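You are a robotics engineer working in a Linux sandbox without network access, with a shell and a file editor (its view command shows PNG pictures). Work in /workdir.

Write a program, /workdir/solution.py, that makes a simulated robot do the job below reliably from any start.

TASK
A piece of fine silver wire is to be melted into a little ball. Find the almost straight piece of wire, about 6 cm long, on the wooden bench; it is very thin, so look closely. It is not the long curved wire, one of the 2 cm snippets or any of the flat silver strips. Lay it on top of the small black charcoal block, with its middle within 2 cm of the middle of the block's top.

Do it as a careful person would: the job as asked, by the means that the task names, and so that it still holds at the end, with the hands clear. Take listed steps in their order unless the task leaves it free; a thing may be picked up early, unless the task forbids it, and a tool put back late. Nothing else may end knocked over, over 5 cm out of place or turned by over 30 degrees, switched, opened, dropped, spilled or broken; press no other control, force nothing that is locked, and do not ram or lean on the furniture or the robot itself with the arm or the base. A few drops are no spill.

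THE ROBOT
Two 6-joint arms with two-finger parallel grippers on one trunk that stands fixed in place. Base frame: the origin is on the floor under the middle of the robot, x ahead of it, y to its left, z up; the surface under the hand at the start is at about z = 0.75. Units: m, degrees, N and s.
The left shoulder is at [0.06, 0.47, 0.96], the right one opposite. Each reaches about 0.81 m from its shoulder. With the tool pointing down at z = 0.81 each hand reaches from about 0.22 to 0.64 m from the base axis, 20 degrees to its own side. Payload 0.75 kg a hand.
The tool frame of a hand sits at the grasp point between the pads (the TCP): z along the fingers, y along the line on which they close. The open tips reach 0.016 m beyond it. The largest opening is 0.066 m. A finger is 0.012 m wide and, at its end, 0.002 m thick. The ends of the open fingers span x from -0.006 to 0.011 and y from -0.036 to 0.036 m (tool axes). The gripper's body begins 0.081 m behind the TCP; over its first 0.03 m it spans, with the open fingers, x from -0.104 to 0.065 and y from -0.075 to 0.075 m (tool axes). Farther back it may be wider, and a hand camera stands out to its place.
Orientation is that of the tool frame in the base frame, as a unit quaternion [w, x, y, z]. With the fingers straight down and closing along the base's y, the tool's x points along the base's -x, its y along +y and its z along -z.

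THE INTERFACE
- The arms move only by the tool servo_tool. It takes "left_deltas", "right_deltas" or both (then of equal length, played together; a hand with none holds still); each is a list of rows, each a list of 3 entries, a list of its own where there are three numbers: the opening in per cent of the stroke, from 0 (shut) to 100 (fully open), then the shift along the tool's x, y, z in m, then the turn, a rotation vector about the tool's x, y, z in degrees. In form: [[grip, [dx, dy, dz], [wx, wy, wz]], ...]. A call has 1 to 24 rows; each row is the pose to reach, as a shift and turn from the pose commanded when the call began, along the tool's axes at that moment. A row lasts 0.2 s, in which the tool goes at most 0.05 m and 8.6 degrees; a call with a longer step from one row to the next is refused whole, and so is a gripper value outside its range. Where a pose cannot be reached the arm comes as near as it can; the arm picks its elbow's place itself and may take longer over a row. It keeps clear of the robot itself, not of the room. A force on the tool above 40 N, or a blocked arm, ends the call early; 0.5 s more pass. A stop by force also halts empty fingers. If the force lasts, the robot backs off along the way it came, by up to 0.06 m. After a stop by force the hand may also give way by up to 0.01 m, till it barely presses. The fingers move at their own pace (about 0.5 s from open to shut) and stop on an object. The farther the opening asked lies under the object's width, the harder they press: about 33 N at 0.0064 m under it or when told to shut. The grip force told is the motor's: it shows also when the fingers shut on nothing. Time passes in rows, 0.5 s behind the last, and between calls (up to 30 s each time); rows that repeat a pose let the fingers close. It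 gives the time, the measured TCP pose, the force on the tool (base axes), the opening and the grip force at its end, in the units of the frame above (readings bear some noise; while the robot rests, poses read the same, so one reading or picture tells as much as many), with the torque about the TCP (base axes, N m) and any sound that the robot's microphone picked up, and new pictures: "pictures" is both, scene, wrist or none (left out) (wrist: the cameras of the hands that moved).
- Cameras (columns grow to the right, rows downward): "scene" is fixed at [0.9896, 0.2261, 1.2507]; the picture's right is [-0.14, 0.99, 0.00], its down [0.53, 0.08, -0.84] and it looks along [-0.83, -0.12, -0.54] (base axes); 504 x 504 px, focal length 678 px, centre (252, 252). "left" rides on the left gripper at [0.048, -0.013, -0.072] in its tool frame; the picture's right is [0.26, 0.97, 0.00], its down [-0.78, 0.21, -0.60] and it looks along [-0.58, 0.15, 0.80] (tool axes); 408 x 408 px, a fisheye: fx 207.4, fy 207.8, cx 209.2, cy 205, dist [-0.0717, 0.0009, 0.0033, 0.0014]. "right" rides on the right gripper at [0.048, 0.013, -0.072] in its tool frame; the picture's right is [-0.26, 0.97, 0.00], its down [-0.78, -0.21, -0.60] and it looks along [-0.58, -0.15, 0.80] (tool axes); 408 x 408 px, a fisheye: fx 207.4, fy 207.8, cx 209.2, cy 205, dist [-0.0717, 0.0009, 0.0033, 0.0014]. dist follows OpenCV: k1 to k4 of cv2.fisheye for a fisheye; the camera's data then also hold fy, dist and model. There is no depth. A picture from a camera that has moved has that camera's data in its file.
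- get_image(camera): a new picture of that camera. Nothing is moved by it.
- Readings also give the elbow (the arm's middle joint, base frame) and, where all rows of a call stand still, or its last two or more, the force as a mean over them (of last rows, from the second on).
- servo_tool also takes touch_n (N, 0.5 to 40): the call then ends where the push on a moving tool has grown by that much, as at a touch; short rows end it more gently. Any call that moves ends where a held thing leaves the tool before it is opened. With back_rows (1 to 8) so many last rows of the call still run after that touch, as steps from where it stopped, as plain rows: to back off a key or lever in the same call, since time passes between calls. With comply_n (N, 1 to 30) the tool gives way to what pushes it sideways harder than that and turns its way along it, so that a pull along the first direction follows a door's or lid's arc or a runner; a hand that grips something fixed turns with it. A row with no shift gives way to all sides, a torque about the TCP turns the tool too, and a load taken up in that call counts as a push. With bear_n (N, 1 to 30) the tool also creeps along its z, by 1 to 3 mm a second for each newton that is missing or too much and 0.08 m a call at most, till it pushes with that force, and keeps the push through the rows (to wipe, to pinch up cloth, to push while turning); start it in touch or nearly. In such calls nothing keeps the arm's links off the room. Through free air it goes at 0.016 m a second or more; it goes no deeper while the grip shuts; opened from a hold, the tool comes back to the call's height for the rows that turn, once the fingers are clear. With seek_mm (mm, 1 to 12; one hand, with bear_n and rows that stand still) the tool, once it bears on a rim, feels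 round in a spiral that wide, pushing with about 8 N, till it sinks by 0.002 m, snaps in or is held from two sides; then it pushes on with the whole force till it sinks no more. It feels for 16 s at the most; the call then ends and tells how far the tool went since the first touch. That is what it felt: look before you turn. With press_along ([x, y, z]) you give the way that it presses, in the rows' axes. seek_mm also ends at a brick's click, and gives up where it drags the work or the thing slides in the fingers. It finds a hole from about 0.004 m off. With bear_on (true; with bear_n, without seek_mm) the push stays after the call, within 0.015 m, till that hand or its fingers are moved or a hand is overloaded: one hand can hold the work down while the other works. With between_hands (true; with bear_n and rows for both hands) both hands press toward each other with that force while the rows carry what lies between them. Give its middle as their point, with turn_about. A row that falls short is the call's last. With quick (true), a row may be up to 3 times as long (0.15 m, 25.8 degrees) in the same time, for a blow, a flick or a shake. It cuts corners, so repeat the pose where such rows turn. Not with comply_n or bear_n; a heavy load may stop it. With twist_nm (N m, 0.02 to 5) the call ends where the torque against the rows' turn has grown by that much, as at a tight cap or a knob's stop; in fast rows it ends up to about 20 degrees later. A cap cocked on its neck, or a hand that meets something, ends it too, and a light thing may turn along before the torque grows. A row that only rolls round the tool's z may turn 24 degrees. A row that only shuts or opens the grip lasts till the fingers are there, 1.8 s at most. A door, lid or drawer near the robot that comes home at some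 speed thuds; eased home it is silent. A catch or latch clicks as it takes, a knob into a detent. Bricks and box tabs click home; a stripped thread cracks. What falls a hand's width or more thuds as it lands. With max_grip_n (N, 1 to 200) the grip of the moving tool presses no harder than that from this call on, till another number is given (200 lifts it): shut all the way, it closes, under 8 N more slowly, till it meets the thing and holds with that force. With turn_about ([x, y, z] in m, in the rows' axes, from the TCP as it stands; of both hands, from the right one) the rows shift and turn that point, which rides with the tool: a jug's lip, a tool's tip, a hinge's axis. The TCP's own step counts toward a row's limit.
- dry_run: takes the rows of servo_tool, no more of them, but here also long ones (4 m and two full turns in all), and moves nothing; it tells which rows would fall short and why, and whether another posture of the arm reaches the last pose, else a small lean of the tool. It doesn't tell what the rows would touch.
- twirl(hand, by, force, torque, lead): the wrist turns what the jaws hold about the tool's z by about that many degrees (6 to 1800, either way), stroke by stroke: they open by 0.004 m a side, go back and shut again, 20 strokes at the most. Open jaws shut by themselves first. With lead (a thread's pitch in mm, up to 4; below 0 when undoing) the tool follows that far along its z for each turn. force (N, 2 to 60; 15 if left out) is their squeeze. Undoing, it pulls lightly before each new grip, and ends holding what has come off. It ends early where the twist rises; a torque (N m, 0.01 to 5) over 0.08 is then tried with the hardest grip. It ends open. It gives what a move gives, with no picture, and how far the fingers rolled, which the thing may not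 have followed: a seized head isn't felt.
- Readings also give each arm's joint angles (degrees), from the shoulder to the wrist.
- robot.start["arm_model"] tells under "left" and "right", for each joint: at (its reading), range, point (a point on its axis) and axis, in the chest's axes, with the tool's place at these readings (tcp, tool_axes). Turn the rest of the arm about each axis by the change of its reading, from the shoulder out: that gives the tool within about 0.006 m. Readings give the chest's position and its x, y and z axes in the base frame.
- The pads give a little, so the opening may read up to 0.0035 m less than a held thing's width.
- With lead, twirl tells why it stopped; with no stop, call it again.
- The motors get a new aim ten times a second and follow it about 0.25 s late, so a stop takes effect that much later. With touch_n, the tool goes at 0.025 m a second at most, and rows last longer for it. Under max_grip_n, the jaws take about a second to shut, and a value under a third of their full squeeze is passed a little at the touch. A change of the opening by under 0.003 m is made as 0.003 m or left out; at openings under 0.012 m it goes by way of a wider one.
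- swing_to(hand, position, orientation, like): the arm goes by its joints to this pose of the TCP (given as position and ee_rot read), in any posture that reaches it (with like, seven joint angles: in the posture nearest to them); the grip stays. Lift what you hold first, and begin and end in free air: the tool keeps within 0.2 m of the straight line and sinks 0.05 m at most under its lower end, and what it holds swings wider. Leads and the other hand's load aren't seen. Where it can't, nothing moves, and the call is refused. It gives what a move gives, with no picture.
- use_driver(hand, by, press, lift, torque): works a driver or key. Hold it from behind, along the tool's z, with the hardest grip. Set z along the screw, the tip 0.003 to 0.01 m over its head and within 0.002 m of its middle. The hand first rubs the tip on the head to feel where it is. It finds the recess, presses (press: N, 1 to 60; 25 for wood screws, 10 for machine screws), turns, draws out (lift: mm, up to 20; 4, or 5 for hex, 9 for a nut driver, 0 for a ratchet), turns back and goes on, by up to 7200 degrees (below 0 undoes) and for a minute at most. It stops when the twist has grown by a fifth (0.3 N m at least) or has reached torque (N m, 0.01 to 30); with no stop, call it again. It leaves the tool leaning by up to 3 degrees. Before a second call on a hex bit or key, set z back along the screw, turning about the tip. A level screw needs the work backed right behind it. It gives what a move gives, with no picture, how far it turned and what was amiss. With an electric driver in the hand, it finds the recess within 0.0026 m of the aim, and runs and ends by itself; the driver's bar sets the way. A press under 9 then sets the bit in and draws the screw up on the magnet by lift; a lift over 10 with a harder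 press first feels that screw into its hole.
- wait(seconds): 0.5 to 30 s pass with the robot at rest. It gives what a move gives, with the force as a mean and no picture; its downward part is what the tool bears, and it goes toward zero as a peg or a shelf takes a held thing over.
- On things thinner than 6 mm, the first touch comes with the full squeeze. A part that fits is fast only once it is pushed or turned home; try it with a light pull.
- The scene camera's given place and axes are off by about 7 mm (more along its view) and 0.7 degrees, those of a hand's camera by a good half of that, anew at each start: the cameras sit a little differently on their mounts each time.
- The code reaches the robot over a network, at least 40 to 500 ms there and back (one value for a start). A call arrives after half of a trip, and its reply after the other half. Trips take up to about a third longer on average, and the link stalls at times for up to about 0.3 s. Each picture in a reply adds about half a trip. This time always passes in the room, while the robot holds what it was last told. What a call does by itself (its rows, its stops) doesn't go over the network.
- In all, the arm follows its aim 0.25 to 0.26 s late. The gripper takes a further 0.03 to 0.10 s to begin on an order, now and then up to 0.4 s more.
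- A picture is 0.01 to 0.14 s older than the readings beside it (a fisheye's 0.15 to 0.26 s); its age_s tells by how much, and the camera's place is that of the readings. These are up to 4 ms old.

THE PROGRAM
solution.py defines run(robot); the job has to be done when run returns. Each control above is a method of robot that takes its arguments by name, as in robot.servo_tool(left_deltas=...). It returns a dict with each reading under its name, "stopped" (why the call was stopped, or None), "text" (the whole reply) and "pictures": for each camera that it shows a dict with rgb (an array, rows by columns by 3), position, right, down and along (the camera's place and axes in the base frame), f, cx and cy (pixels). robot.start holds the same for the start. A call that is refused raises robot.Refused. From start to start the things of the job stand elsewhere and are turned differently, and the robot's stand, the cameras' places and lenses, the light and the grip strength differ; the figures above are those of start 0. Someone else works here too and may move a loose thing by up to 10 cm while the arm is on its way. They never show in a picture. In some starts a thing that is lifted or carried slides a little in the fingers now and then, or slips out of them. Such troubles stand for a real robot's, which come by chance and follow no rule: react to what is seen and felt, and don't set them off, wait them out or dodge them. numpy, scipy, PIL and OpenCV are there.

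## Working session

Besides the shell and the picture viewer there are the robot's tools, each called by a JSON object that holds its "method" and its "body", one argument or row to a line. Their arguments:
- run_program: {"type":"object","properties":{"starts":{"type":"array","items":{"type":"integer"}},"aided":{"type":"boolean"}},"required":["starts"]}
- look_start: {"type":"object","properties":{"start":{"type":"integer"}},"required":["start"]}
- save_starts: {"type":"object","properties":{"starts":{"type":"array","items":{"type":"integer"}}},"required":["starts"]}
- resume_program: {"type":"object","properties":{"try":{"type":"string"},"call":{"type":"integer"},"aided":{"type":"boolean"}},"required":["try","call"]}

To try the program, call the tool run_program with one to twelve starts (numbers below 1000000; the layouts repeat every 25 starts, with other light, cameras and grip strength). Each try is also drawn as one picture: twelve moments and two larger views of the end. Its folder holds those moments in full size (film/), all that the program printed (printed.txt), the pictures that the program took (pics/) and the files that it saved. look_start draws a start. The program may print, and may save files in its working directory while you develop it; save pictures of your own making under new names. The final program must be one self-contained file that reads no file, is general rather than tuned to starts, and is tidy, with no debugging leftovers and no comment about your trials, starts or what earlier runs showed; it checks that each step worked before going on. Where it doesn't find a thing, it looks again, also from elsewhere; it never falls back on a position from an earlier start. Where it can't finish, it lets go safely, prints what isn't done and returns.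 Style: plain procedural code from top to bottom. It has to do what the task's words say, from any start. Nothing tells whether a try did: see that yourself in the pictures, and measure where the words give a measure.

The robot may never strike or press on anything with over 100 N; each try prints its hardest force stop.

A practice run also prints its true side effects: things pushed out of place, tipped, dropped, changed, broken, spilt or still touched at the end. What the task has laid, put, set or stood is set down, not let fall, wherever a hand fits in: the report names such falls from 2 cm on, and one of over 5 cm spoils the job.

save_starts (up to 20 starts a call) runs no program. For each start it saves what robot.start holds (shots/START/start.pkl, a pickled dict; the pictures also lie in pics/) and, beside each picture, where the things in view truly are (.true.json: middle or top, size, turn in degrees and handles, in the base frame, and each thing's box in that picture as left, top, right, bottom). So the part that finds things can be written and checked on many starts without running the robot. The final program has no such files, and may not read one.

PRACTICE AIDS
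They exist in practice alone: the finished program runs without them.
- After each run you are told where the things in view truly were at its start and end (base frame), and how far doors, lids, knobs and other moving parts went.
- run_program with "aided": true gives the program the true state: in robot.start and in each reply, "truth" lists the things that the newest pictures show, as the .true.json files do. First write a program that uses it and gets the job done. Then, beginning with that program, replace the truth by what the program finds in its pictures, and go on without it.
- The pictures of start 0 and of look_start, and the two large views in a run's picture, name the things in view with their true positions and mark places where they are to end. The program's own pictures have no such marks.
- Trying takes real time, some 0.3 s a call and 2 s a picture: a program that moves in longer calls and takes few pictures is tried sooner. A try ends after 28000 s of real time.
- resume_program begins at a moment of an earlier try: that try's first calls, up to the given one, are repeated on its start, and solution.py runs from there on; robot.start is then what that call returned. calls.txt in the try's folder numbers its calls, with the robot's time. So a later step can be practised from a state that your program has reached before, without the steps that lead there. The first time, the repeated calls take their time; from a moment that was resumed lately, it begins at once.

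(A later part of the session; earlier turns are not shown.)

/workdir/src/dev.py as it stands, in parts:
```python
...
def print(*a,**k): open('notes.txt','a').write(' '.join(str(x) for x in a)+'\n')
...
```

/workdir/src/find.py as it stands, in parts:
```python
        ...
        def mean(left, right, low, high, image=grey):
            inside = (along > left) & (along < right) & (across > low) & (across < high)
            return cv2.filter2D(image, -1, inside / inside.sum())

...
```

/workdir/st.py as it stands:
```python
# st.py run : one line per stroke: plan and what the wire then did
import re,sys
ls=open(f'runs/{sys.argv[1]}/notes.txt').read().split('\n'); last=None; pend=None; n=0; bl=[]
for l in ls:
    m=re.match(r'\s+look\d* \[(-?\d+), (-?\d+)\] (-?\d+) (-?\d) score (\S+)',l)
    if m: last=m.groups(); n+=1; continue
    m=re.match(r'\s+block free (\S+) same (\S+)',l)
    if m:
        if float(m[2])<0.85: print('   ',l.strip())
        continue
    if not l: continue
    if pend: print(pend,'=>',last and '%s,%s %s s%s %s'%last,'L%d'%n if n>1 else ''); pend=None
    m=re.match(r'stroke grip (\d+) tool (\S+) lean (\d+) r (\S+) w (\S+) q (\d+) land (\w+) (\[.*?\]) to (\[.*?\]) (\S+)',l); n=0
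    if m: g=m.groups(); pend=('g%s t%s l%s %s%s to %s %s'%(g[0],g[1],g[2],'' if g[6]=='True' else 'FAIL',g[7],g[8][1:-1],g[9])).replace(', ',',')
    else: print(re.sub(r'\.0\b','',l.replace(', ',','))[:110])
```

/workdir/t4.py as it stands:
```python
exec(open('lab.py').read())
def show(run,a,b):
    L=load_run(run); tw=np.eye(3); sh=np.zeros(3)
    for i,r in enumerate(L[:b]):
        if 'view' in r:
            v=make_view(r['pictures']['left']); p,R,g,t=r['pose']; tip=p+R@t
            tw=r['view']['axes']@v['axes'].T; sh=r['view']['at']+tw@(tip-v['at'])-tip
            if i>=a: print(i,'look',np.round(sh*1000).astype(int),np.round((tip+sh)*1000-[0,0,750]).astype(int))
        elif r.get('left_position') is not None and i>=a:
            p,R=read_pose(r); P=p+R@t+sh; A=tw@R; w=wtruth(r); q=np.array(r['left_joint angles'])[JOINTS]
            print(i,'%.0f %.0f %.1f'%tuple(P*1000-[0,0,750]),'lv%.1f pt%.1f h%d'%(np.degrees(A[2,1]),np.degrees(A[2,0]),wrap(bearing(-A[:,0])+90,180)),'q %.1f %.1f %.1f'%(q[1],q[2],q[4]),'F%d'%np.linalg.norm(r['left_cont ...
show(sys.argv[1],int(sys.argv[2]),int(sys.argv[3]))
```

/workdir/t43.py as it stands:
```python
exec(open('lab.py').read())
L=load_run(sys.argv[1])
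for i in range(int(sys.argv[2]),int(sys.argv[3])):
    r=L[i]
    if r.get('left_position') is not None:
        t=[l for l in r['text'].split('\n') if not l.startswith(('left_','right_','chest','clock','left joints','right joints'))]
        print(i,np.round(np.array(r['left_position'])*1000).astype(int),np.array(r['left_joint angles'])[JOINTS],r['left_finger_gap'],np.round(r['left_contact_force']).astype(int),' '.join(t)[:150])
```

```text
truly, at the start (base frame, m): short silver wire middle [0.52, 0.035, 0.75], turned -90.0 degrees; charcoal block middle [0.595, 0.082, 0.76], turned -176.0 degrees; brass tweezers arm middle [0.439, 0.277, 0.755], turned to -0.0 degrees (shut 0.0, open 4.0); brass tweezers middle [0.44, 0.271, 0.755], turned 46.0 degrees; short silver offcut middle [0.394, 0.278, 0.75], turned -90.0 degrees; long silver offcut middle [0.38, 0.281, 0.75], turned -90.0 degrees; soldering pick middle [0.434, 0.227, 0.754], turned 43.0 degrees; silver star plate middle [0.487, 0.226, 0.75], turned -90.0 degrees; third hand arm middle [0.59, 0.351, 0.818], turned to 0.0 degrees (shut -25.0, open 50.0); silver star plate middle [0.464, 0.193, 0.75], turned -90.0 degrees; first silver bezel strip bend middle [0.336, 0.236, 0.75], turned to 0.0 degrees (shut 0.0, open 80.0); silver bezel strip middle [0.328, 0.254, 0.751], turned -90.0 degrees; third hand jaw middle [0.58, 0.389, 0.826], turned to -0.0 degrees (shut 0.0, open 10.0); second silver bezel strip bend middle [0.345, 0.22, 0.75], turned to 0.0 degrees (shut 0.0, open 80.0); third silver bezel strip bend middle [0.352, 0.204, 0.751], turned to 0.0 degrees (shut 0.0, open 80.0); fourth silver bezel strip bend middle [0.358, 0.191, 0.752], turned to 0.0 degrees (shut 0.0, open 80.0)
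truly, at the end (base frame, m): short silver wire middle [0.591, 0.073, 0.77], turned 37.0 degrees; charcoal block middle [0.595, 0.082, 0.76], turned -176.0 degrees; lilac case lid middle [0.728, 0.146, 0.822], turned to -0.0 degrees (shut 0.0, open 105.0); butane blowtorch middle [0.585, -0.009, 0.821], turned -90.0 degrees; lilac case middle [0.729, 0.146, 0.784], turned -90.0 degrees; torch igniter button middle [0.585, -0.025, 0.897], slid to -0.0 (shut 0.0, open 0.005); torch gas knob middle [0.585, -0.05, 0.875], turned to 0.0 degrees (shut 0.0, open 120.0); silver star plate middle [0.47, 0.165, 0.75], turned -90.0 degrees; thin silver offcut middle [0.447, 0.136, 0.75], turned -90.0 degrees; silver star plate middle [0.464, 0.193, 0.75], turned -90.0 degrees; silver star plate middle [0.487, 0.226, 0.75], turned -90.0 degrees; steel heat shield middle [0.712, 0.295, 0.785], turned -90.0 degrees; third hand stand middle [0.611, 0.322, 0.781], turned -90.0 degrees; soldering pick middle [0.434, 0.227, 0.754], turned 43.0 degrees; narrow silver ring middle [0.515, -0.13, 0.756], turned -90.0 degrees; brass tweezers middle [0.44, 0.271, 0.755], turned 46.0 degrees
truly, parts that move: brass tweezers arm turns from 0 (shut) to 4 (open) degrees: -0 at the start, -0 to -0 on the way, -0 at the end; third hand arm turns from -25 (shut) to 50 (open) degrees: 0 at the start, 0 to 0 on the way, 0 at the end; first silver bezel strip bend turns from 0 (shut) to 80 (open) degrees: 0 at the start, 0 to 0 on the way, 0 at the end; third hand jaw turns from 0 (shut) to 10 (open) degrees: -0 at the start, -0 to -0 on the way, -0 at the end; second silver bezel strip bend turns from 0 (shut) to 80 (open) degrees: 0 at the start, 0 to 0 on the way, 0 at the end; third silver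 bezel strip bend turns from 0 (shut) to 80 (open) degrees: 0 at the start, 0 to 0 on the way, 0 at the end; fourth silver bezel strip bend turns from 0 (shut) to 80 (open) degrees: 0 at the start, 0 to 0 on the way, 0 at the end; torch igniter button slides from 0 (shut) to 5 (open) mm: -0 at the start, -0 to -0 on the way, -0 at the end

start 1: the program ran to its end; ended at 854 s after 474 calls; force stops 0; side effects: none; picture: runs/065_start1/film.png
truly, at the start (base frame, m): charcoal block middle [0.568, 0.169, 0.76], turned 11.0 degrees; torch igniter button middle [0.585, -0.075, 0.897], slid to -0.0 (shut 0.0, open 0.005); torch gas knob middle [0.585, -0.1, 0.875], turned to 0.0 degrees (shut 0.0, open 120.0); butane blowtorch middle [0.585, -0.059, 0.821], turned -90.0 degrees; long silver offcut middle [0.38, 0.231, 0.75], turned -90.0 degrees; short silver offcut middle [0.394, 0.228, 0.75], turned -90.0 degrees; brass tweezers arm middle [0.439, 0.227, 0.755], turned to -0.0 degrees (shut 0.0, open 4.0); silver bezel strip middle [0.328, 0.204, 0.751], turned -90.0 degrees; brass tweezers middle [0.44, 0.221, 0.755], turned 46.0 degrees; narrow silver ring middle [0.515, -0.18, 0.756], turned -90.0 degrees; soldering block middle [0.409, 0.456, 0.786], turned -69.0 degrees; first silver bezel strip bend middle [0.336, 0.186, 0.75], turned to 0.0 degrees (shut 0.0, open 80.0); third hand jaw middle [0.58, 0.339, 0.826], turned to -0.0 degrees (shut 0.0, open 10.0); fourth silver bezel strip bend middle [0.358, 0.141, 0.752], turned to 0.0 degrees (shut 0.0, open 80.0); second silver bezel strip bend middle [0.345, 0.17, 0.75], turned to 0.0 degrees (shut 0.0, open 80.0); soldering pick middle [0.434, 0.177, 0.754], turned 43.0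 degrees
truly, at the end (base frame, m): short silver wire middle [0.256, 0.184, 0.75], turned -23.0 degrees; charcoal block middle [0.568, 0.169, 0.76], turned 11.0 degrees; silver bezel strip middle [0.328, 0.204, 0.751], turned -90.0 degrees; first silver bezel strip bend middle [0.336, 0.186, 0.75], turned to 0.0 degrees (shut 0.0, open 80.0); second silver bezel strip bend middle [0.345, 0.17, 0.75], turned to 0.0 degrees (shut 0.0, open 80.0); third silver bezel strip bend middle [0.352, 0.154, 0.751], turned to 0.0 degrees (shut 0.0, open 80.0); fourth silver bezel strip bend middle [0.358, 0.141, 0.752], turned to 0.0 degrees (shut 0.0, open 80.0); long silver offcut middle [0.38, 0.231, 0.75], turned -90.0 degrees; short silver offcut middle [0.394, 0.228, 0.75], turned -90.0 degrees; soldering pick middle [0.434, 0.177, 0.754], turned 43.0 degrees; brass tweezers middle [0.44, 0.221, 0.755], turned 46.0 degrees; brass tweezers arm middle [0.439, 0.227, 0.755], turned to -0.0 degrees (shut 0.0, open 4.0); silver star plate middle [0.464, 0.143, 0.75], turned -90.0 degrees; silver star plate middle [0.47, 0.115, 0.75], turned -90.0 degrees; silver star plate middle [0.487, 0.176, 0.75], turned -90.0 degrees; steel bench block middle [0.35, -0.3, 0.76], turned -86.0 degrees
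truly, parts that move: torch igniter button slides from 0 (shut) to 5 (open) mm: -0 at the start, -0 to -0 on the way, -0 at the end; torch gas knob turns from 0 (shut) to 120 (open) degrees: 0 at the start, 0 to 0 on the way, 0 at the end; brass tweezers arm turns from 0 (shut) to 4 (open) degrees: -0 at the start, -0 to -0 on the way, -0 at the end; first silver bezel strip bend turns from 0 (shut) to 80 (open) degrees: 0 at the start, 0 to 0 on the way, 0 at the end; third hand jaw turns from 0 (shut) to 10 (open) degrees: -0 at the start, -0 to -0 on the way, -0 at the end; fourth silver bezel strip bend turns from 0 (shut) to 80 (open) degrees: 0 at the start, 0 to 0 on the way, 0 at the end; second silver bezel strip bend turns from 0 (shut) to 80 (open) degrees: 0 at the start, 0 to 0 on the way, 0 at the end; third hand arm turns from -25 (shut) to 50 (open) degrees: 0 at the start, 0 to 0 on the way, 0 at the end

start 2: the program ran to its end; ended at 335 s after 173 calls; force stops 0; side effects: wire short on the floor; wire short was dropped, not set down; picture: runs/065_start2/film.png
truly, at the start (base frame, m): short silver wire middle [0.354, 0.12, 0.75], turned -90.0 degrees; charcoal block middle [0.488, 0.017, 0.76], turned -32.0 degrees; third hand jaw middle [0.58, 0.339, 0.826], turned to -0.0 degrees (shut 0.0, open 10.0); third hand arm middle [0.59, 0.301, 0.818], turned to 0.0 degrees (shut -25.0, open 50.0); third hand swivel middle [0.61, 0.271, 0.818], turned to 0.0 degrees (shut -80.0, open 80.0); brass tweezers arm middle [0.439, 0.227, 0.755], turned to -0.0 degrees (shut 0.0, open 4.0); brass tweezers middle [0.44, 0.221, 0.755], turned 46.0 degrees; soldering block middle [0.409, 0.456, 0.786], turned -69.0 degrees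; short silver offcut middle [0.394, 0.228, 0.75], turned -90.0 degrees; long silver offcut middle [0.38, 0.231, 0.75], turned -90.0 degrees; soldering board middle [0.451, 0.465, 0.771], turned -90.0 degrees; third hand stand middle [0.611, 0.272, 0.781], turned -90.0 degrees; silver star plate middle [0.487, 0.176, 0.75], turned -90.0 degrees; torch igniter button middle [0.585, -0.075, 0.897], slid to -0.0 (shut 0.0, open 0.005); soldering pick middle [0.434, 0.177, 0.754], turned 43.0 degrees; wire rack middle [0.443, 0.476, 0.757], turned -90.0 degrees
truly, at the end (base frame, m): short silver wire middle [0.244, 0.13, 0.0], turned 126.0 degrees; charcoal block middle [0.488, 0.017, 0.76], turned -32.0 degrees; third silver bezel strip bend middle [0.352, 0.154, 0.751], turned to 0.0 degrees (shut 0.0, open 80.0); second silver bezel strip bend middle [0.345, 0.17, 0.75], turned to 0.0 degrees (shut 0.0, open 80.0); fourth silver bezel strip bend middle [0.358, 0.141, 0.752], turned to 0.0 degrees (shut 0.0, open 80.0); first silver bezel strip bend middle [0.336, 0.186, 0.75], turned to 0.0 degrees (shut 0.0, open 80.0); silver bezel strip middle [0.328, 0.204, 0.751], turned -90.0 degrees; long silver offcut middle [0.38, 0.231, 0.75], turned -90.0 degrees; soldering pick middle [0.434, 0.177, 0.754], turned 43.0 degrees; short silver offcut middle [0.394, 0.228, 0.75], turned -90.0 degrees; thin silver offcut middle [0.447, 0.086, 0.75], turned -90.0 degrees; brass tweezers middle [0.44, 0.221, 0.755], turned 46.0 degrees; silver star plate middle [0.464, 0.143, 0.75], turned -90.0 degrees; brass tweezers arm middle [0.439, 0.227, 0.755], turned to -0.0 degrees (shut 0.0, open 4.0); silver star plate middle [0.47, 0.115, 0.75], turned -90.0 degrees; silver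 star plate middle [0.487, 0.176, 0.75], turned -90.0 degrees
truly, parts that move: third hand jaw turns from 0 (shut) to 10 (open) degrees: -0 at the start, -0 to -0 on the way, -0 at the end; third hand arm turns from -25 (shut) to 50 (open) degrees: 0 at the start, 0 to 0 on the way, 0 at the end; third hand swivel turns from -80 (shut) to 80 (open) degrees: 0 at the start, 0 to 0 on the way, 0 at the end; brass tweezers arm turns from 0 (shut) to 4 (open) degrees: -0 at the start, -0 to -0 on the way, -0 at the end; torch igniter button slides from 0 (shut) to 5 (open) mm: -0 at the start, -0 to -0 on the way, -0 at the end; second long silver wire bend turns from 0 (shut) to 80 (open) degrees: -0 at the start, -0 to -0 on the way, -0 at the end; first long silver wire bend turns from 0 (shut) to 80 (open) degrees: -0 at the start, -0 to -0 on the way, -0 at the end; third long silver wire bend turns from 0 (shut) to 80 (open) degrees: -0 at the start, -0 to -0 on the way, -0 at the end

start 3: the program ran to its end; ended at 692 s after 382 calls; force stops 0; side effects: wire short on the floor; wire short was dropped, not set down; picture: runs/065_start3/film.png
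truly, at the start (base frame, m): short silver wire middle [0.345, -0.005, 0.75], turned -90.0 degrees; charcoal block middle [0.613, 0.098, 0.76], turned 179.0 degrees; silver bezel strip middle [0.328, 0.204, 0.751], turned -90.0 degrees; long silver offcut middle [0.38, 0.231, 0.75], turned -90.0 degrees; first silver bezel strip bend middle [0.336, 0.186, 0.75], turned to 0.0 degrees (shut 0.0, open 80.0); short silver offcut middle [0.394, 0.228, 0.75], turned -90.0 degrees; second silver bezel strip bend middle [0.345, 0.17, 0.75], turned to 0.0 degrees (shut 0.0, open 80.0); brass tweezers middle [0.44, 0.221, 0.755], turned 46.0 degrees; third silver bezel strip bend middle [0.352, 0.154, 0.751], turned to 0.0 degrees (shut 0.0, open 80.0); brass tweezers arm middle [0.439, 0.227, 0.755], turned to -0.0 degrees (shut 0.0, open 4.0); fourth silver bezel strip bend middle [0.358, 0.141, 0.752], turned to 0.0 degrees (shut 0.0, open 80.0); soldering pick middle [0.434, 0.177, 0.754], turned 43.0 degrees; silver star plate middle [0.464, 0.143, 0.75], turned -90.0 degrees; silver star plate middle [0.487, 0.176, 0.75], turned -90.0 degrees; torch igniter button middle [0.585, -0.075, 0.897], slid to -0.0 (shut 0.0, open 0.005); torch gas knob middle [0.585, -0.1, 0.875], turned to 0.0 degrees (shut 0.0, open 120.0)
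truly, at the end (base frame, m): short silver wire middle [0.087, 0.552, 0.002], turned -105.0 degrees; charcoal block middle [0.613, 0.098, 0.76], turned 179.0 degrees; fourth silver bezel strip bend middle [0.358, 0.141, 0.752], turned to 0.0 degrees (shut 0.0, open 80.0); third silver bezel strip bend middle [0.352, 0.154, 0.751], turned to 0.0 degrees (shut 0.0, open 80.0); second silver bezel strip bend middle [0.345, 0.17, 0.75], turned to 0.0 degrees (shut 0.0, open 80.0); soldering pick middle [0.434, 0.177, 0.754], turned 43.0 degrees; long silver offcut middle [0.38, 0.231, 0.75], turned -90.0 degrees; silver star plate middle [0.47, 0.115, 0.75], turned -90.0 degrees; silver star plate middle [0.464, 0.143, 0.75], turned -90.0 degrees; brass tweezers middle [0.44, 0.221, 0.755], turned 46.0 degrees; brass tweezers arm middle [0.439, 0.227, 0.755], turned to -0.0 degrees (shut 0.0, open 4.0); silver star plate middle [0.487, 0.176, 0.75], turned -90.0 degrees; steel bench block middle [0.35, -0.3, 0.76], turned -86.0 degrees; jewellers hammer middle [0.39, -0.419, 0.762], turned 2.0 degrees; narrow silver ring middle [0.515, -0.18, 0.756], turned -90.0 degrees; blackened silver ring middle [0.51, -0.212, 0.757], turned -90.0 degrees
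truly, parts that move: first silver bezel strip bend turns from 0 (shut) to 80 (open) degrees: 0 at the start, 0 to 0 on the way, 0 at the end; second silver bezel strip bend turns from 0 (shut) to 80 (open) degrees: 0 at the start, 0 to 0 on the way, 0 at the end; third silver bezel strip bend turns from 0 (shut) to 80 (open) degrees: 0 at the start, 0 to 0 on the way, 0 at the end; brass tweezers arm turns from 0 (shut) to 4 (open) degrees: -0 at the start, -0 to -0 on the way, -0 at the end; fourth silver bezel strip bend turns from 0 (shut) to 80 (open) degrees: 0 at the start, 0 to 0 on the way, 0 at the end; torch igniter button slides from 0 (shut) to 5 (open) mm: -0 at the start, -0 to -0 on the way, -0 at the end; torch gas knob turns from 0 (shut) to 120 (open) degrees: 0 at the start, 0 to 0 on the way, 0 at the end; third hand jaw turns from 0 (shut) to 10 (open) degrees: -0 at the start, -0 to -0 on the way, -0 at the end

start 7: the program ran to its end; ended at 430 s after 235 calls; force stops 0; side effects: none; picture: runs/065_start7/film.png
truly, at the start (base frame, m): short silver wire middle [0.337, 0.201, 0.75], turned -90.0 degrees; charcoal block middle [0.495, 0.158, 0.76], turned 25.0 degrees; soldering block middle [0.409, 0.556, 0.786], turned -69.0 degrees; third hand jaw middle [0.58, 0.439, 0.826], turned to -0.0 degrees (shut 0.0, open 10.0); long silver offcut middle [0.38, 0.331, 0.75], turned -90.0 degrees; short silver offcut middle [0.394, 0.328, 0.75], turned -90.0 degrees; brass tweezers arm middle [0.439, 0.327, 0.755], turned to -0.0 degrees (shut 0.0, open 4.0); brass tweezers middle [0.44, 0.321, 0.755], turned 46.0 degrees; soldering board middle [0.451, 0.565, 0.771], turned -90.0 degrees; third hand arm middle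 [0.59, 0.401, 0.818], turned to 0.0 degrees (shut -25.0, open 50.0); silver bezel strip middle [0.328, 0.304, 0.751], turned -90.0 degrees; wire rack middle [0.443, 0.576, 0.757], turned -90.0 degrees; first silver bezel strip bend middle [0.336, 0.286, 0.75], turned to 0.0 degrees (shut 0.0, open 80.0); soldering pick middle [0.434, 0.277, 0.754], turned 43.0 degrees; third hand swivel middle [0.61, 0.371, 0.818], turned to 0.0 degrees (shut -80.0, open 80.0); second silver bezel strip bend middle [0.345, 0.27, 0.75], turned to 0.0 degrees (shut 0.0, open 80.0)
truly, at the end (base frame, m): charcoal block middle [0.495, 0.158, 0.76], turned 25.0 degrees; fourth silver bezel strip bend middle [0.358, 0.241, 0.752], turned to 0.0 degrees (shut 0.0, open 80.0); third silver bezel strip bend middle [0.352, 0.254, 0.751], turned to 0.0 degrees (shut 0.0, open 80.0); long silver wire middle [0.403, 0.196, 0.75], turned -90.0 degrees; second silver bezel strip bend middle [0.345, 0.27, 0.75], turned to 0.0 degrees (shut 0.0, open 80.0); first silver bezel strip bend middle [0.336, 0.286, 0.75], turned to 0.0 degrees (shut 0.0, open 80.0); silver bezel strip middle [0.328, 0.304, 0.751], turned -90.0 degrees; thin silver offcut middle [0.447, 0.186, 0.75], turned -90.0 degrees; soldering pick middle [0.434, 0.277, 0.754], turned 43.0 degrees; silver star plate middle [0.47, 0.215, 0.75], turned -90.0 degrees; purple stone middle [0.466, 0.242, 0.752], turned -90.0 degrees; silver star plate middle [0.464, 0.243, 0.75], turned -90.0 degrees; long silver offcut middle [0.38, 0.331, 0.75], turned -90.0 degrees; short silver offcut middle [0.394, 0.328, 0.75], turned -90.0 degrees; brass tweezers middle [0.44, 0.321, 0.755], turned 46.0 degrees; brass tweezers arm middle [0.439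, 0.327, 0.755], turned to -0.0 degrees (shut 0.0, open 4.0)
truly, parts that move: third hand jaw turns from 0 (shut) to 10 (open) degrees: -0 at the start, -0 to -0 on the way, -0 at the end; brass tweezers arm turns from 0 (shut) to 4 (open) degrees: -0 at the start, -0 to -0 on the way, -0 at the end; third hand arm turns from -25 (shut) to 50 (open) degrees: 0 at the start, 0 to 0 on the way, 0 at the end; first silver bezel strip bend turns from 0 (shut) to 80 (open) degrees: 0 at the start, 0 to 0 on the way, 0 at the end; third hand swivel turns from -80 (shut) to 80 (open) degrees: 0 at the start, 0 to 0 on the way, 0 at the end; second silver bezel strip bend turns from 0 (shut) to 80 (open) degrees: 0 at the start, 0 to 0 on the way, 0 at the end; torch igniter button slides from 0 (shut) to 5 (open) mm: -0 at the start, -0 to -0 on the way, -0 at the end; torch gas knob turns from 0 (shut) to 120 (open) degrees: 0 at the start, 0 to 0 on the way, 0 at the end

start 10: the program crashed; ended at 961 s after 674 calls; force stops 2, the hardest at 40 N; side effects: none; picture: runs/065_start10/film.png
truly, at the start (base frame, m): short silver wire middle [0.404, 0.121, 0.75], turned -90.0 degrees; charcoal block middle [0.537, 0.136, 0.76], turned -84.0 degrees; torch igniter button middle [0.585, -0.025, 0.897], slid to -0.0 (shut 0.0, open 0.005); torch gas knob middle [0.585, -0.05, 0.875], turned to 0.0 degrees (shut 0.0, open 120.0); long silver offcut middle [0.38, 0.281, 0.75], turned -90.0 degrees; short silver offcut middle [0.394, 0.278, 0.75], turned -90.0 degrees; brass tweezers arm middle [0.439, 0.277, 0.755], turned to -0.0 degrees (shut 0.0, open 4.0); brass tweezers middle [0.44, 0.271, 0.755], turned 46.0 degrees; silver bezel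 strip middle [0.328, 0.254, 0.751], turned -90.0 degrees; first silver bezel strip bend middle [0.336, 0.236, 0.75], turned to 0.0 degrees (shut 0.0, open 80.0); soldering pick middle [0.434, 0.227, 0.754], turned 43.0 degrees; second silver bezel strip bend middle [0.345, 0.22, 0.75], turned to 0.0 degrees (shut 0.0, open 80.0); third hand jaw middle [0.58, 0.389, 0.826], turned to -0.0 degrees (shut 0.0, open 10.0); butane blowtorch middle [0.585, -0.009, 0.821], turned -90.0 degrees; third silver bezel strip bend middle [0.352, 0.204, 0.751], turned to 0.0 degrees (shut 0.0, open 80.0); third hand arm middle [0.59, 0.351, 0.818], turned to 0.0 degrees (shut -25.0, open 50.0)
truly, at the end (base frame, m): short silver wire middle [0.472, -0.199, 0.75], turned 93.0 degrees; charcoal block middle [0.537, 0.136, 0.76], turned -84.0 degrees; blackened silver ring middle [0.51, -0.162, 0.757], turned -90.0 degrees; narrow silver ring middle [0.515, -0.13, 0.756], turned -90.0 degrees; silver wire snippet middle [0.503, -0.086, 0.75], turned 24.0 degrees; silver sheet middle [0.514, -0.22, 0.754], turned -84.0 degrees; felt tray middle [0.54, -0.18, 0.756], turned -90.0 degrees; steel bench block middle [0.35, -0.25, 0.76], turned -86.0 degrees; silver ingot middle [0.56, -0.18, 0.76], turned -10.0 degrees; silver disc middle [0.563, -0.225, 0.755], turned -90.0 degrees; torch gas knob middle [0.585, -0.05, 0.875], turned to 0.0 degrees (shut 0.0, open 120.0); butane blowtorch middle [0.585, -0.009, 0.821], turned -90.0 degrees; torch igniter button middle [0.585, -0.025, 0.897], slid to -0.0 (shut 0.0, open 0.005); sponge middle [0.55, -0.31, 0.766]; jewellers hammer middle [0.39, -0.369, 0.762], turned 2.0 degrees; vice crank middle [0.601, -0.407, 0.797], turned to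 0.0 degrees (shut 0.0, open 3420.0)
truly, parts that move: torch igniter button slides from 0 (shut) to 5 (open) mm: -0 at the start, -0 to -0 on the way, -0 at the end; torch gas knob turns from 0 (shut) to 120 (open) degrees: 0 at the start, 0 to 0 on the way, 0 at the end; brass tweezers arm turns from 0 (shut) to 4 (open) degrees: -0 at the start, -0 to -0 on the way, -0 at the end; first silver bezel strip bend turns from 0 (shut) to 80 (open) degrees: 0 at the start, 0 to 0 on the way, 0 at the end; second silver bezel strip bend turns from 0 (shut) to 80 (open) degrees: 0 at the start, 0 to 0 on the way, 0 at the end; third hand jaw turns from 0 (shut) to 10 (open) degrees: -0 at the start, -0 to -0 on the way, -0 at the end; third silver bezel strip bend turns from 0 (shut) to 80 (open) degrees: 0 at the start, 0 to 0 on the way, 0 at the end; third hand arm turns from -25 (shut) to 50 (open) degrees: 0 at the start, 0 to 0 on the way, 0 at the end
Traceback (most recent call last):
  File "solution.py", line 1472, in run
    try: real_run(Spy(robot))
         ~~~~~~~~^^^^^^^^^^^^
  File "solution.py", line 1491, in real_run
    wire=slide_to_edge(robot,wire)
  File "solution.py", line 1261, in slide_to_edge
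    raise Stuck('the wire could not be slid to the edge')
<run_path>.Stuck: the wire could not be slid to the edge

start 14: the program ran to its end; ended at 700 s after 420 calls; force stops 2, the hardest at 40 N; side effects: none; picture: runs/065_start14/film.png
truly, at the start (base frame, m): charcoal block middle [0.557, 0.162, 0.76], turned -11.0 degrees; torch igniter button middle [0.585, -0.075, 0.897], slid to -0.0 (shut 0.0, open 0.005); fourth silver bezel strip bend middle [0.358, 0.141, 0.752], turned to 0.0 degrees (shut 0.0, open 80.0); torch gas knob middle [0.585, -0.1, 0.875], turned to 0.0 degrees (shut 0.0, open 120.0); third silver bezel strip bend middle [0.352, 0.154, 0.751], turned to 0.0 degrees (shut 0.0, open 80.0); silver star plate middle [0.47, 0.115, 0.75], turned -90.0 degrees; soldering block middle [0.409, 0.456, 0.786], turned -69.0 degrees; butane blowtorch middle [0.585, -0.059, 0.821], turned -90.0 degrees; second silver bezel strip bend middle [0.345, 0.17, 0.75], turned to 0.0 degrees (shut 0.0, open 80.0); soldering pick middle [0.434, 0.177, 0.754], turned 43.0 degrees; silver star plate middle [0.464, 0.143, 0.75], turned -90.0 degrees; third hand jaw middle [0.58, 0.339, 0.826], turned to -0.0 degrees (shut 0.0, open 10.0); first silver bezel strip bend middle [0.336, 0.186, 0.75], turned to 0.0 degrees (shut 0.0, open 80.0); long silver offcut middle [0.38, 0.231, 0.75], turned -90.0 degrees; short silver offcut middle [0.394, 0.228, 0.75], turned -90.0 degrees; brass tweezers arm middle [0.439, 0.227, 0.755], turned to -0.0 degrees (shut 0.0, open 4.0)
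truly, at the end (base frame, m): short silver wire middle [0.258, 0.142, 0.749], turned 22.0 degrees; charcoal block middle [0.557, 0.162, 0.76], turned -11.0 degrees; first silver bezel strip bend middle [0.336, 0.186, 0.75], turned to 0.0 degrees (shut 0.0, open 80.0); second silver bezel strip bend middle [0.345, 0.17, 0.75], turned to 0.0 degrees (shut 0.0, open 80.0); silver bezel strip middle [0.328, 0.204, 0.751], turned -90.0 degrees; third silver bezel strip bend middle [0.352, 0.154, 0.751], turned to 0.0 degrees (shut 0.0, open 80.0); fourth silver bezel strip bend middle [0.358, 0.141, 0.752], turned to 0.0 degrees (shut 0.0, open 80.0); long silver offcut middle [0.38, 0.231, 0.75], turned -90.0 degrees; soldering pick middle [0.434, 0.177, 0.754], turned 43.0 degrees; brass tweezers middle [0.44, 0.221, 0.755], turned 46.0 degrees; brass tweezers arm middle [0.439, 0.227, 0.755], turned to -0.0 degrees (shut 0.0, open 4.0); silver star plate middle [0.464, 0.143, 0.75], turned -90.0 degrees; silver star plate middle [0.47, 0.115, 0.75], turned -90.0 degrees; silver star plate middle [0.487, 0.176, 0.75], turned -90.0 degrees; steel bench block middle [0.35, -0.3, 0.76], turned -86.0 degrees; jewellers hammer middle [0.39, -0.419, 0.762], turned 2.0 degrees
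truly, parts that move: torch igniter button slides from 0 (shut) to 5 (open) mm: -0 at the start, -0 to -0 on the way, -0 at the end; fourth silver bezel strip bend turns from 0 (shut) to 80 (open) degrees: 0 at the start, 0 to 0 on the way, 0 at the end; torch gas knob turns from 0 (shut) to 120 (open) degrees: 0 at the start, 0 to 0 on the way, 0 at the end; third silver bezel strip bend turns from 0 (shut) to 80 (open) degrees: 0 at the start, 0 to 0 on the way, 0 at the end; second silver bezel strip bend turns from 0 (shut) to 80 (open) degrees: 0 at the start, 0 to 0 on the way, 0 at the end; third hand jaw turns from 0 (shut) to 10 (open) degrees: -0 at the start, -0 to -0 on the way, -0 at the end; first silver bezel strip bend turns from 0 (shut) to 80 (open) degrees: 0 at the start, 0 to 0 on the way, 0 at the end; brass tweezers arm turns from 0 (shut) to 4 (open) degrees: -0 at the start, -0 to -0 on the way, -0 at the end

start 16: the program ran to its end; ended at 832 s after 476 calls; force stops 0; side effects: none; picture: runs/065_start16/film.png
truly, at the start (base frame, m): short silver wire middle [0.296, 0.211, 0.75], turned -90.0 degrees; charcoal block middle [0.511, 0.17, 0.76], turned -50.0 degrees; third long silver wire bend middle [0.394, 0.1, 0.75], turned to -0.0 degrees (shut 0.0, open 80.0); third hand jaw middle [0.58, 0.439, 0.826], turned to -0.0 degrees (shut 0.0, open 10.0); soldering block middle [0.408, 0.556, 0.786], turned -69.0 degrees; third hand arm middle [0.59, 0.401, 0.818], turned to 0.0 degrees (shut -25.0, open 50.0); brass tweezers arm middle [0.439, 0.327, 0.755], turned to -0.0 degrees (shut 0.0, open 4.0); long silver offcut middle [0.38, 0.331, 0.75], turned -90.0 degrees; short silver offcut middle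 [0.394, 0.328, 0.75], turned -90.0 degrees; soldering board middle [0.451, 0.565, 0.771], turned -90.0 degrees; brass tweezers middle [0.44, 0.321, 0.755], turned 46.0 degrees; first long silver wire bend middle [0.417, 0.164, 0.75], turned to -0.0 degrees (shut 0.0, open 80.0); third hand swivel middle [0.61, 0.371, 0.818], turned to 0.0 degrees (shut -80.0, open 80.0); wire rack middle [0.443, 0.577, 0.757], turned -90.0 degrees; silver bezel strip middle [0.328, 0.304, 0.751], turned -90.0 degrees; long silver wire middle [0.403, 0.196, 0.75], turned -90.0 degrees
truly, at the end (base frame, m): short silver wire middle [0.257, 0.047, 0.749], turned -5.0 degrees; charcoal block middle [0.511, 0.17, 0.76], turned -50.0 degrees; first long silver wire bend middle [0.417, 0.164, 0.75], turned to -0.0 degrees (shut 0.0, open 80.0); long silver wire middle [0.403, 0.196, 0.75], turned -90.0 degrees; fourth silver bezel strip bend middle [0.358, 0.241, 0.752], turned to 0.0 degrees (shut 0.0, open 80.0); third silver bezel strip bend middle [0.352, 0.254, 0.751], turned to 0.0 degrees (shut 0.0, open 80.0); second silver bezel strip bend middle [0.345, 0.27, 0.75], turned to 0.0 degrees (shut 0.0, open 80.0); thin silver offcut middle [0.447, 0.186, 0.75], turned -90.0 degrees; first silver bezel strip bend middle [0.336, 0.286, 0.75], turned to 0.0 degrees (shut 0.0, open 80.0); steel bench block middle [0.35, -0.2, 0.76], turned -86.0 degrees; silver bezel strip middle [0.328, 0.304, 0.751], turned -90.0 degrees; soldering pick middle [0.434, 0.277, 0.754], turned 43.0 degrees; silver star plate middle [0.47, 0.215, 0.75], turned -90.0 degrees; silver star plate middle [0.464, 0.244, 0.75], turned -90.0 degrees; long silver offcut middle [0.38, 0.331, 0.75], turned -90.0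 degrees; short silver offcut middle [0.394, 0.328, 0.75], turned -90.0 degrees
truly, parts that move: third long silver wire bend turns from 0 (shut) to 80 (open) degrees: -0 at the start, -0 to -0 on the way, -0 at the end; third hand jaw turns from 0 (shut) to 10 (open) degrees: -0 at the start, -0 to -0 on the way, -0 at the end; third hand arm turns from -25 (shut) to 50 (open) degrees: 0 at the start, 0 to 0 on the way, 0 at the end; brass tweezers arm turns from 0 (shut) to 4 (open) degrees: -0 at the start, -0 to -0 on the way, -0 at the end; first long silver wire bend turns from 0 (shut) to 80 (open) degrees: -0 at the start, -0 to -0 on the way, -0 at the end; third hand swivel turns from -80 (shut) to 80 (open) degrees: 0 at the start, 0 to 0 on the way, 0 at the end; first silver bezel strip bend turns from 0 (shut) to 80 (open) degrees: 0 at the start, 0 to 0 on the way, 0 at the end; second silver bezel strip bend turns from 0 (shut) to 80 (open) degrees: 0 at the start, 0 to 0 on the way, 0 at the end

start 21: the program ran to its end; ended at 251 s after 150 calls; force stops 0; side effects: wire short on the floor; wire short was dropped, not set down; picture: runs/065_start21/film.png
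truly, at the start (base frame, m): short silver wire middle [0.319, 0.15, 0.75], turned -90.0 degrees; charcoal block middle [0.496, 0.111, 0.76], turned 43.0 degrees; torch igniter button middle [0.585, 0.025, 0.897], slid to -0.0 (shut 0.0, open 0.005); torch gas knob middle [0.585, 0.0, 0.875], turned to 0.0 degrees (shut 0.0, open 120.0); steel bench block middle [0.35, -0.2, 0.76], turned -86.0 degrees; narrow silver ring middle [0.515, -0.08, 0.756], turned -90.0 degrees; blackened silver ring middle [0.51, -0.112, 0.757], turned -90.0 degrees; butane blowtorch middle [0.585, 0.041, 0.821], turned -90.0 degrees; silver sheet middle [0.514, -0.17, 0.754], turned -84.0 degrees; wide silver ring middle [0.56, -0.08, 0.76], turned -90.0 degrees; felt tray middle [0.54, -0.13, 0.756], turned -90.0 degrees; long silver offcut middle [0.38, 0.331, 0.75], turned -90.0 degrees; short silver offcut middle [0.394, 0.328, 0.75], turned -90.0 degrees; brass tweezers arm middle [0.439, 0.327, 0.755], turned to -0.0 degrees (shut 0.0, open 4.0); brass tweezers middle [0.44, 0.321, 0.755], turned 46.0 degrees; silver ingot middle [0.56, -0.13, 0.76], turned -10.0 degrees
truly, at the end (base frame, m): short silver wire middle [0.341, 0.116, 0.027], turned -152.0 degrees; charcoal block middle [0.496, 0.111, 0.76], turned 43.0 degrees; fourth silver bezel strip bend middle [0.358, 0.241, 0.752], turned to 0.0 degrees (shut 0.0, open 80.0); third silver bezel strip bend middle [0.352, 0.254, 0.751], turned to 0.0 degrees (shut 0.0, open 80.0); third long silver wire bend middle [0.394, 0.1, 0.75], turned to -0.0 degrees (shut 0.0, open 80.0); second silver bezel strip bend middle [0.345, 0.27, 0.75], turned to 0.0 degrees (shut 0.0, open 80.0); first silver bezel strip bend middle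 [0.336, 0.286, 0.75], turned to 0.0 degrees (shut 0.0, open 80.0); silver bezel strip middle [0.328, 0.304, 0.751], turned -90.0 degrees; thin silver offcut middle [0.447, 0.186, 0.75], turned -90.0 degrees; soldering pick middle [0.434, 0.277, 0.754], turned 43.0 degrees; long silver offcut middle [0.38, 0.331, 0.75], turned -90.0 degrees; short silver offcut middle [0.394, 0.328, 0.75], turned -90.0 degrees; silver star plate middle [0.47, 0.215, 0.75], turned -90.0 degrees; silver star plate middle [0.464, 0.244, 0.75], turned -90.0 degrees; brass tweezers middle [0.44, 0.321, 0.755], turned 46.0 degrees; brass tweezers arm middle [0.439, 0.327, 0.755], turned to -0.0 degrees (shut 0.0, open 4.0)
truly, parts that move: torch igniter button slides from 0 (shut) to 5 (open) mm: -0 at the start, -0 to -0 on the way, -0 at the end; torch gas knob turns from 0 (shut) to 120 (open) degrees: 0 at the start, 0 to 0 on the way, 0 at the end; brass tweezers arm turns from 0 (shut) to 4 (open) degrees: -0 at the start, -0 to -0 on the way, -0 at the end; first silver bezel strip bend turns from 0 (shut) to 80 (open) degrees: 0 at the start, 0 to 0 on the way, 0 at the end; third hand jaw turns from 0 (shut) to 10 (open) degrees: -0 at the start, -0 to -0 on the way, -0 at the end; second silver bezel strip bend turns from 0 (shut) to 80 (open) degrees: 0 at the start, 0 to 0 on the way, 0 at the end; third hand arm turns from -25 (shut) to 50 (open) degrees: 0 at the start, 0 to 0 on the way, 0 at the end; third silver bezel strip bend turns from 0 (shut) to 80 (open) degrees: 0 at the start, 0 to 0 on the way, 0 at the end
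```

```bash
cd /workdir; cat > t44.py <<'E'
import re,glob,sys,numpy as np
rows=[]
for d in sorted(glob.glob(f'runs/{sys.argv[1]}_start*')):
    ls=open(d+'/notes.txt').read().split('\n')
    P=[l for l in ls if l.startswith('PX')]
    if not P: continue
    print(d,len(P))
    for i,l in enumerate(P):
        m=re.match(r'PX (\d) depth (\S+) (\S+) along (\S+) side (\S+) F (\S+) gap (\S+) xy (\S+) z (\S+) tilt (\S+) (\S+) h (\S+) (\S+)',l)
        if m:
            v=list(map(float,m.groups())); rows.append(v)
            if abs(v[8])>5 or v[7]>12: print('  ',l)
        else: print('  ',l)
R=np.array(rows)
for k in sorted(set(R[:,0])):
    r=R[R[:,0]==k]; shot=(r[:,7]>40)|(abs(r[:,8])>40)
    print(int(k),len(r),'shot',shot.sum(),'up',((r[:,8]>5)&~shot).sum(),'F<1.2 %d mid %d >10 %d'%((r[:,5]<1.2).sum(),((r[:,5]>=1.2)&(r[:,5]<10)).sum(),(r[:,5]>=10).sum()),'xy med %.1f p90 %.1f'%tuple(np.percentile(r[:,7],[50,90])),'rolled',(abs(r[:,9]-r[:,10])>30).sum(),'depth %.1f'%r[:,2].mean())
E
python3 t44.py 065
```

```text
runs/065_start1 14
   PX 1 depth 9.5 9.6 along 22.6 side 1.2 F 25.6 gap 0.0 xy 33.1 z 0 tilt 0 180 h 0 -11
   PX 3 depth 5.3 4.4 along 26.2 side 2.4 F 18.8 gap 0.0 xy 5.1 z 24 tilt 180 42 h -9 2
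   PX 3 depth 8.6 9.2 along 27.6 side -0.8 F 19.2 gap 0.0 xy 2.2 z 10 tilt 180 157 h 2 -5
   PX 1 depth 8.2 8.3 along 23.5 side -5.7 F 25.7 gap 0.0 xy 175.9 z 0 tilt 67 0 h 4 82
   PX SHOT 1 [286, 205, 750]
runs/065_start10 8
   PX 3 depth 5.5 5.4 along 26.3 side 0.7 F 15.3 gap 0.0 xy 386.1 z 2 tilt 113 116 h 22 57
   PX SHOT 3 [474, -196, 752]
runs/065_start14 28
   PX 1 depth 8.7 8.6 along 22.2 side -10.9 F 17.5 gap 0.0 xy 2.0 z 7 tilt 65 5 h 32 13
   PX 3 depth 9.0 9.2 along 22.1 side 0.4 F 6.7 gap 0.0 xy 3.2 z 10 tilt 0 94 h 2 -22
   PX 2 depth 13.3 14.1 along 26.2 side -3.5 F 0.0 gap 0.0 xy 12.2 z -1 tilt 1 48 h -13 10
runs/065_start16 24
   PX 1 depth 4.8 4.7 along 24.5 side 0.9 F 20.1 gap 0.0 xy 106.1 z 0 tilt 180 0 h 11 24
   PX SHOT 1 [278, 89, 750]
   PX 3 depth 5.5 5.1 along 25.5 side -2.5 F 9.9 gap 0.0 xy 10.6 z 7 tilt 180 178 h 31 11
   PX 1 depth 9.1 11.0 along 26.0 side -2.4 F 20.7 gap 0.0 xy 4.0 z 11 tilt 180 89 h -6 18
   PX 1 depth 4.5 4.0 along 27.7 side 2.5 F 20.5 gap 0.0 xy 54.6 z 0 tilt 180 180 h 39 -39
   PX SHOT 1 [300, 40, 750]
runs/065_start2 10
   PX 2 depth 13.2 13.2 along 5.8 side -8.1 F 0.0 gap 0.3 xy 21.0 z -750 tilt 48 180 h 59 -77
   PX SHOT 2 [249, 135, 0]
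runs/065_start21 2
   PX 1 depth 9.5 9.9 along 24.1 side -6.4 F 15.4 gap 0.0 xy 111.4 z -705 tilt 69 82 h 12 -12
   PX SHOT 1 [360, 81, 45]
runs/065_start3 18
   PX 0 depth 9.5 9.3 along 22.8 side 3.6 F 25.8 gap 0.0 xy 7.3 z 9 tilt 1 163 h 0 -6
   PX 1 depth 9.2 10.5 along 25.1 side -7.3 F 25.2 gap 0.0 xy 10.3 z 13 tilt 65 30 h -5 -8
   PX 1 depth 8.1 8.3 along 23.6 side 8.7 F 25.5 gap 0.0 xy 0.0 z 20 tilt 116 63 h -11 23
   PX 1 depth 9.2 9.3 along 24.1 side -4.4 F 25.6 gap 0.0 xy 45.4 z 0 tilt 63 0 h 19 69
   PX SHOT 1 [299, 31, 750]
   PX 3 depth 5.6 4.7 along 23.8 side 4.7 F 19.4 gap 0.0 xy 543.9 z -745 tilt 114 84 h 12 -79
   PX SHOT 3 [81, 555, 5]
runs/065_start7 6
   PX lost
0 23 shot 0 up 1 F<1.2 10 mid 8 >10 5 xy med 1.4 p90 6.9 rolled 6 depth 7.7
1 26 shot 5 up 4 F<1.2 0 mid 0 >10 26 xy med 3.4 p90 80.3 rolled 13 depth 8.4
2 27 shot 1 up 0 F<1.2 16 mid 4 >10 7 xy med 2.0 p90 10.1 rolled 7 depth 12.3
3 25 shot 2 up 4 F<1.2 0 mid 2 >10 23 xy med 3.2 p90 10.0 rolled 6 depth 7.4
```

```bash
cd /workdir && python3 st.py 065_start72 | grep -v "block free" | head -40
```

```text
tips [ 6.5  1.8 20.9] 0.7
survey 8 block [458,135,750] -40 0.71 torch 18 [[584,32]] [586,85] edge 249
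guesses 0.81[511,214] 0.44[372,-14] 0.42[300,48] 0.39[489,-140]
g52 t23 l0 [0,1,0] to 522,199 -76 => 520,203 -77 s1 0.80 
g52 t12 l0 [0,0,0] to 523,194 -96 => 524,197 -94 s1 0.77 
g52 t-4 l2 [0,0,0] to 523,153 -97 => 524,197 -94 s1 0.77 
STOPPED 92 stopped in row 9 (left hand): the force on the tool passed its limit a
g0 t-12 l0 [1,-1,1] to 521,146 -102 => 521,154 -102 s1 0.61 
STOPPED 116 stopped in row 7 (left hand): the force on the tool passed its limit a
STOPPED 117 stopped in row 7 (left hand): the force on the tool passed its limit a
g52 t169 l3 [1,2,0] to 516,116 -105 => 518,114 -98 s1 0.71 L3
g0 t-8 l8 [0,0,0] to 520,128 -98 => 518,114 -98 s1 0.71 
STOPPED 160 stopped in row 5 (left hand): the force on the tool passed its limit a
STOPPED 161 stopped in row 6 (left hand): the force on the tool passed its limit a
g0 t-10 l8 [0,0,0] to 520,134 -100 => 519,119 -100 s1 0.65 
STOPPED 188 stopped in row 7 (left hand): the force on the tool passed its limit a
g0 t-176 l16 [1,2,1] to 506,98 -110 => 516,120 -103 s1 0.63 
g0 t167 l16 [1,2,1] to 505,87 -103 => 506,89 -100 s1 0.50 L2
STOPPED 248 stopped in row 4 (left hand): the force on the tool passed its limit a
survey 7 block [472,77,750] -55 0.73 torch 18 [[585,34]] [587,87] edge 249
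guesses 0.52[371,-10] 0.45[300,42] 0.45[584,142] 0.39[512,-52]
survey 8 block [474,77,750] -55 0.73 torch 21 [[586,34]] [581,87] edge 249
guesses 0.47[584,144] 0.40[371,-11] 0.39[648,-38] 0.29[419,-38]
survey 8 block [473,77,750] -55 0.71 torch 18 [[584,32]] [582,85] edge 249
guesses 0.46[542,-52] 0.42[300,24] 0.39[584,142] 0.36[582,290]
```

```bash
cd /workdir && grep -h "^GX (" runs/*/notes.txt | awk '{for(i=1;i<=NF;i++) if($i=="F"){ if($(i+1)<3){ s=$2 $3 $4; for(j=i;j<=NF;j++) s=s" "$j; print s}}}' | cut -c1-150; grep -h "^PX [02]" runs/065*/notes.txt | awk '{print $11, $13}' | sort -n | tr '\n' ';'
```

```text
(0,6,8) F 0.1 0.0001 ([27, -3, 9], 0) ([27, -4, -1], 83) ([22, -4, -11], 92) ([21, 7, -14], 97)
(0,6,8) F 0.4 0.0007 ([25, -2, 8], 86) ([26, -3, 8], 88) ([26, -3, 7], 89) ([25, -2, 6], 89)
(0,200,12) F 0.1 0.0032 ([29, 2, 16], 36) ([29, 2, 17], 22) ([30, 2, 17], 20) ([30, 2, 17], 21)
(0,20,8) F 1.5 0.0006 ([28, 2, 12], 23) ([28, 3, 12], 23) ([29, 3, 12], 23) ([29, 4, 10], 25)
(0,3,8) F 1.1 0.0004 ([27, 3, 6], 3) ([28, 2, 6], 3) ([29, 3, 5], 3) ([28, 3, 5], 3)
(0,10,8) F 1.6 0.0004 ([27, 2, 10], 1) ([27, 3, 10], 1) ([28, 3, 9], 1) ([28, 2, 9], 3)
0.0 0.0;0.0 0.0;0.0 0.0;0.0 0.2;0.0 0.3;0.0 0.4;0.0 0.8;0.0 0.8;0.0 1.0;0.1 0.0;0.1 0.0;0.1 0.8;0.1 0.8;0.1 0.8;0.1 0.9;0.2 0.0;0.2 0.0;0.2 0.8;0.3 0.8;0.5 0.6;0.6 0.0;0.6 0.0;0.9 0.5;0.9 0.8;1.1 0.0;1.1 0.6;1.3 0.6;1.5 0.3;1.5 0.6;1.5 0.6;1.6 0.7;1.6 0.8;1.7 0.5;2.0 0.6;2.9 0.7;4.4 0.3;6.3 0.1;6.3 0.3;11.8 0.0;14.1 0.0;17.1 0.0;18.5 0.0;19.9 0.0;21.2 0.0;22.4 0.0;25.8 0.0;25.8 0.0;25.8 0.0;26.1 0.0;31.4 0.0;
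```

```bash
cd /workdir && python3 t4.py 065_start72 232 256 | cut -c1-110; python3 t43.py 065_start72 244 252 | cut -c1-330; grep -n -A8 "STOPPED 248" runs/065_start72/notes.txt | cut -c1-150;  grep -n -B4 "STOPPED 248" runs/065_start72/notes.txt | cut -c1-150
```

```text
232 458 68 189.4 lv-1.3 pt-10.2 h48 q 41.1 47.8 83.4 F28 None
233 499 88 189.2 lv-1.0 pt-11.9 h52 q 44.2 42.3 83.9 F31 None
234 540 108 190.4 lv-0.6 pt-13.6 h56 q 49.6 32.2 86.9 F35 None
235 574 134 189.8 lv0.2 pt-15.2 h59 q 53.2 25.7 88.1 F8 None
236 look [-2 -1  7] [573 136 191]
237 542 166 189.3 lv0.4 pt-9.4 h59 q 44.4 41.8 86.9 F34 ('510 84', -123, 0)
238 503 205 190.9 lv0.5 pt-1.8 h59 q 36.9 55.0 89.0 F28 ('510 84', -123, 0)
239 470 240 190.8 lv-0.1 pt4.9 h60 q 31.9 64.1 91.6 F25 ('510 84', -123, 0)
240 look [ 3 -2  3] [475 239 187]
241 496 210 186.5 lv-0.3 pt5.5 h70 q 40.6 49.1 98.1 F29 None
242 517 182 186.9 lv0.1 pt5.1 h80 q 53.4 25.0 108.8 F31 None
243 524 177 123.0 lv-0.7 pt3.4 h79 q 51.7 40.3 93.3 F19 None
244 look [ 3 -2  5] [524 177 124]
245 508 143 114.5 lv-0.2 pt2.3 h69 q 54.0 37.8 93.2 F34 ('510 84', -123, 0)
246 486 107 122.2 lv-0.1 pt1.6 h60 q 55.4 33.5 95.5 F34 ('510 84', -123, 0)
247 470 71 125.1 lv0.3 pt0.2 h49 q 60.2 23.4 99.4 F31 ('510 84', -123, 0)
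248 469 68 105.8 lv-0.2 pt-0.1 h49 q 58.9 29.6 94.2 F3 ('510 84', -123, 0)
249 432 48 115.1 lv-0.5 pt3.3 h47 q 60.4 25.4 100.3 F33 ('510 84', -123, 0)
250 395 31 109.4 lv-0.2 pt6.5 h46 q 61.8 24.1 103.5 F32 ('510 84', -123, 0)
251 357 18 103.4 lv0.1 pt10.0 h45 q 62.2 24.9 105.6 F8 ('510 84', -123, 0)
252 look [-1 -4  3] [354  16 101]
253 359 57 112.2 lv-3.2 pt3.9 h13 q 42.6 59.4 85.4 F28 None
254 361 99 112.0 lv0.5 pt-0.3 h-20 q 30.7 80.3 71.0 F23 None
255 look [-4 -4  4] [357  99 114]
245 [512 140 880] [36.1 54.  37.8  0.3 93.2 17.8] 0.066 [-27  21  -4] stops so far: 6, the hardest at 40 N
246 [490 103 888] [40.4 55.4 33.5  0.1 95.5 12.4] 0.066 [-26  23  -4] stops so far: 6, the hardest at 40 N
247 [472  66 891] [44.6 60.2 23.4 -0.6 99.4  6. ] 0.066 [-22  22  -3] stops so far: 6, the hardest at 40 N
248 [471  64 872] [44.7 58.9 29.6 -0.1 94.2  5.8] 0.066 [-2  2 -1] stops so far: 7, the hardest at 40 N stopped in row 4 (left hand): the force on the tool passed its limit at 40 N (the readings are from after the sto
249 [435  43 880] [ 48.5  60.4  25.4   0.9 100.3   8. ] 0.066 [-22  24  -3] stops so far: 7, the hardest at 40 N
250 [399  25 874] [ 52.2  61.8  24.1   1.5 103.5  10.7] 0.066 [-20  26  -2] stops so far: 7, the hardest at 40 N
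251 [362  11 868] [ 55.8  62.2  24.9   2.5 105.6  13.1] 0.066 [ 5 -6  4] stops so far: 7, the hardest at 40 N
51:STOPPED 248 stopped in row 4 (left hand): the force on the tool passed its limit a
52-survey 7 block [472, 77, 750] -55 0.73 torch 18 [[585, 34]] [587, 87] edge 249
53-guesses 0.52[371, -10] 0.45[300, 42] 0.45[584, 142] 0.39[512, -52]
54-  look [372, -15] -92 -1 score 0.20 miss [5, 1] -2 truth ([510, 84, 750], -123.0, 0)
55-  look2 [372, -26] -86 1 score 0.23 miss [16, 1] 4 truth ([510, 84, 750], -123.0, 0)
56-  look22 [372, -26] -86 1 score 0.23 miss [16, 1] 4 truth ([510, 84, 750], -123.0, 0)
57-  look [299, 17] -97 -1 score 0.18 miss [25, -1] -7 truth ([510, 84, 750], -123.0, 0)
58-  look2 [300, 13] -88 1 score 0.19 miss [29, 0] 2 truth ([510, 84, 750], -123.0, 0)
59-  look22 [300, 13] -88 1 score 0.19 miss [29, 0] 2 truth ([510, 84, 750], -123.0, 0)
47-  block free 0.13 same -0.45
48-  look [506, 88] -100 1 score 0.47 miss [-2, 1] 3 truth ([510, 84, 750], -123.0, 0)
49-  look2 [506, 89] -100 1 score 0.50 miss [-3, 1] 3 truth ([510, 84, 750], -123.0, 0)
50-  block free 0.97 same 0.11
51:STOPPED 248 stopped in row 4 (left hand): the force on the tool passed its limit a
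```

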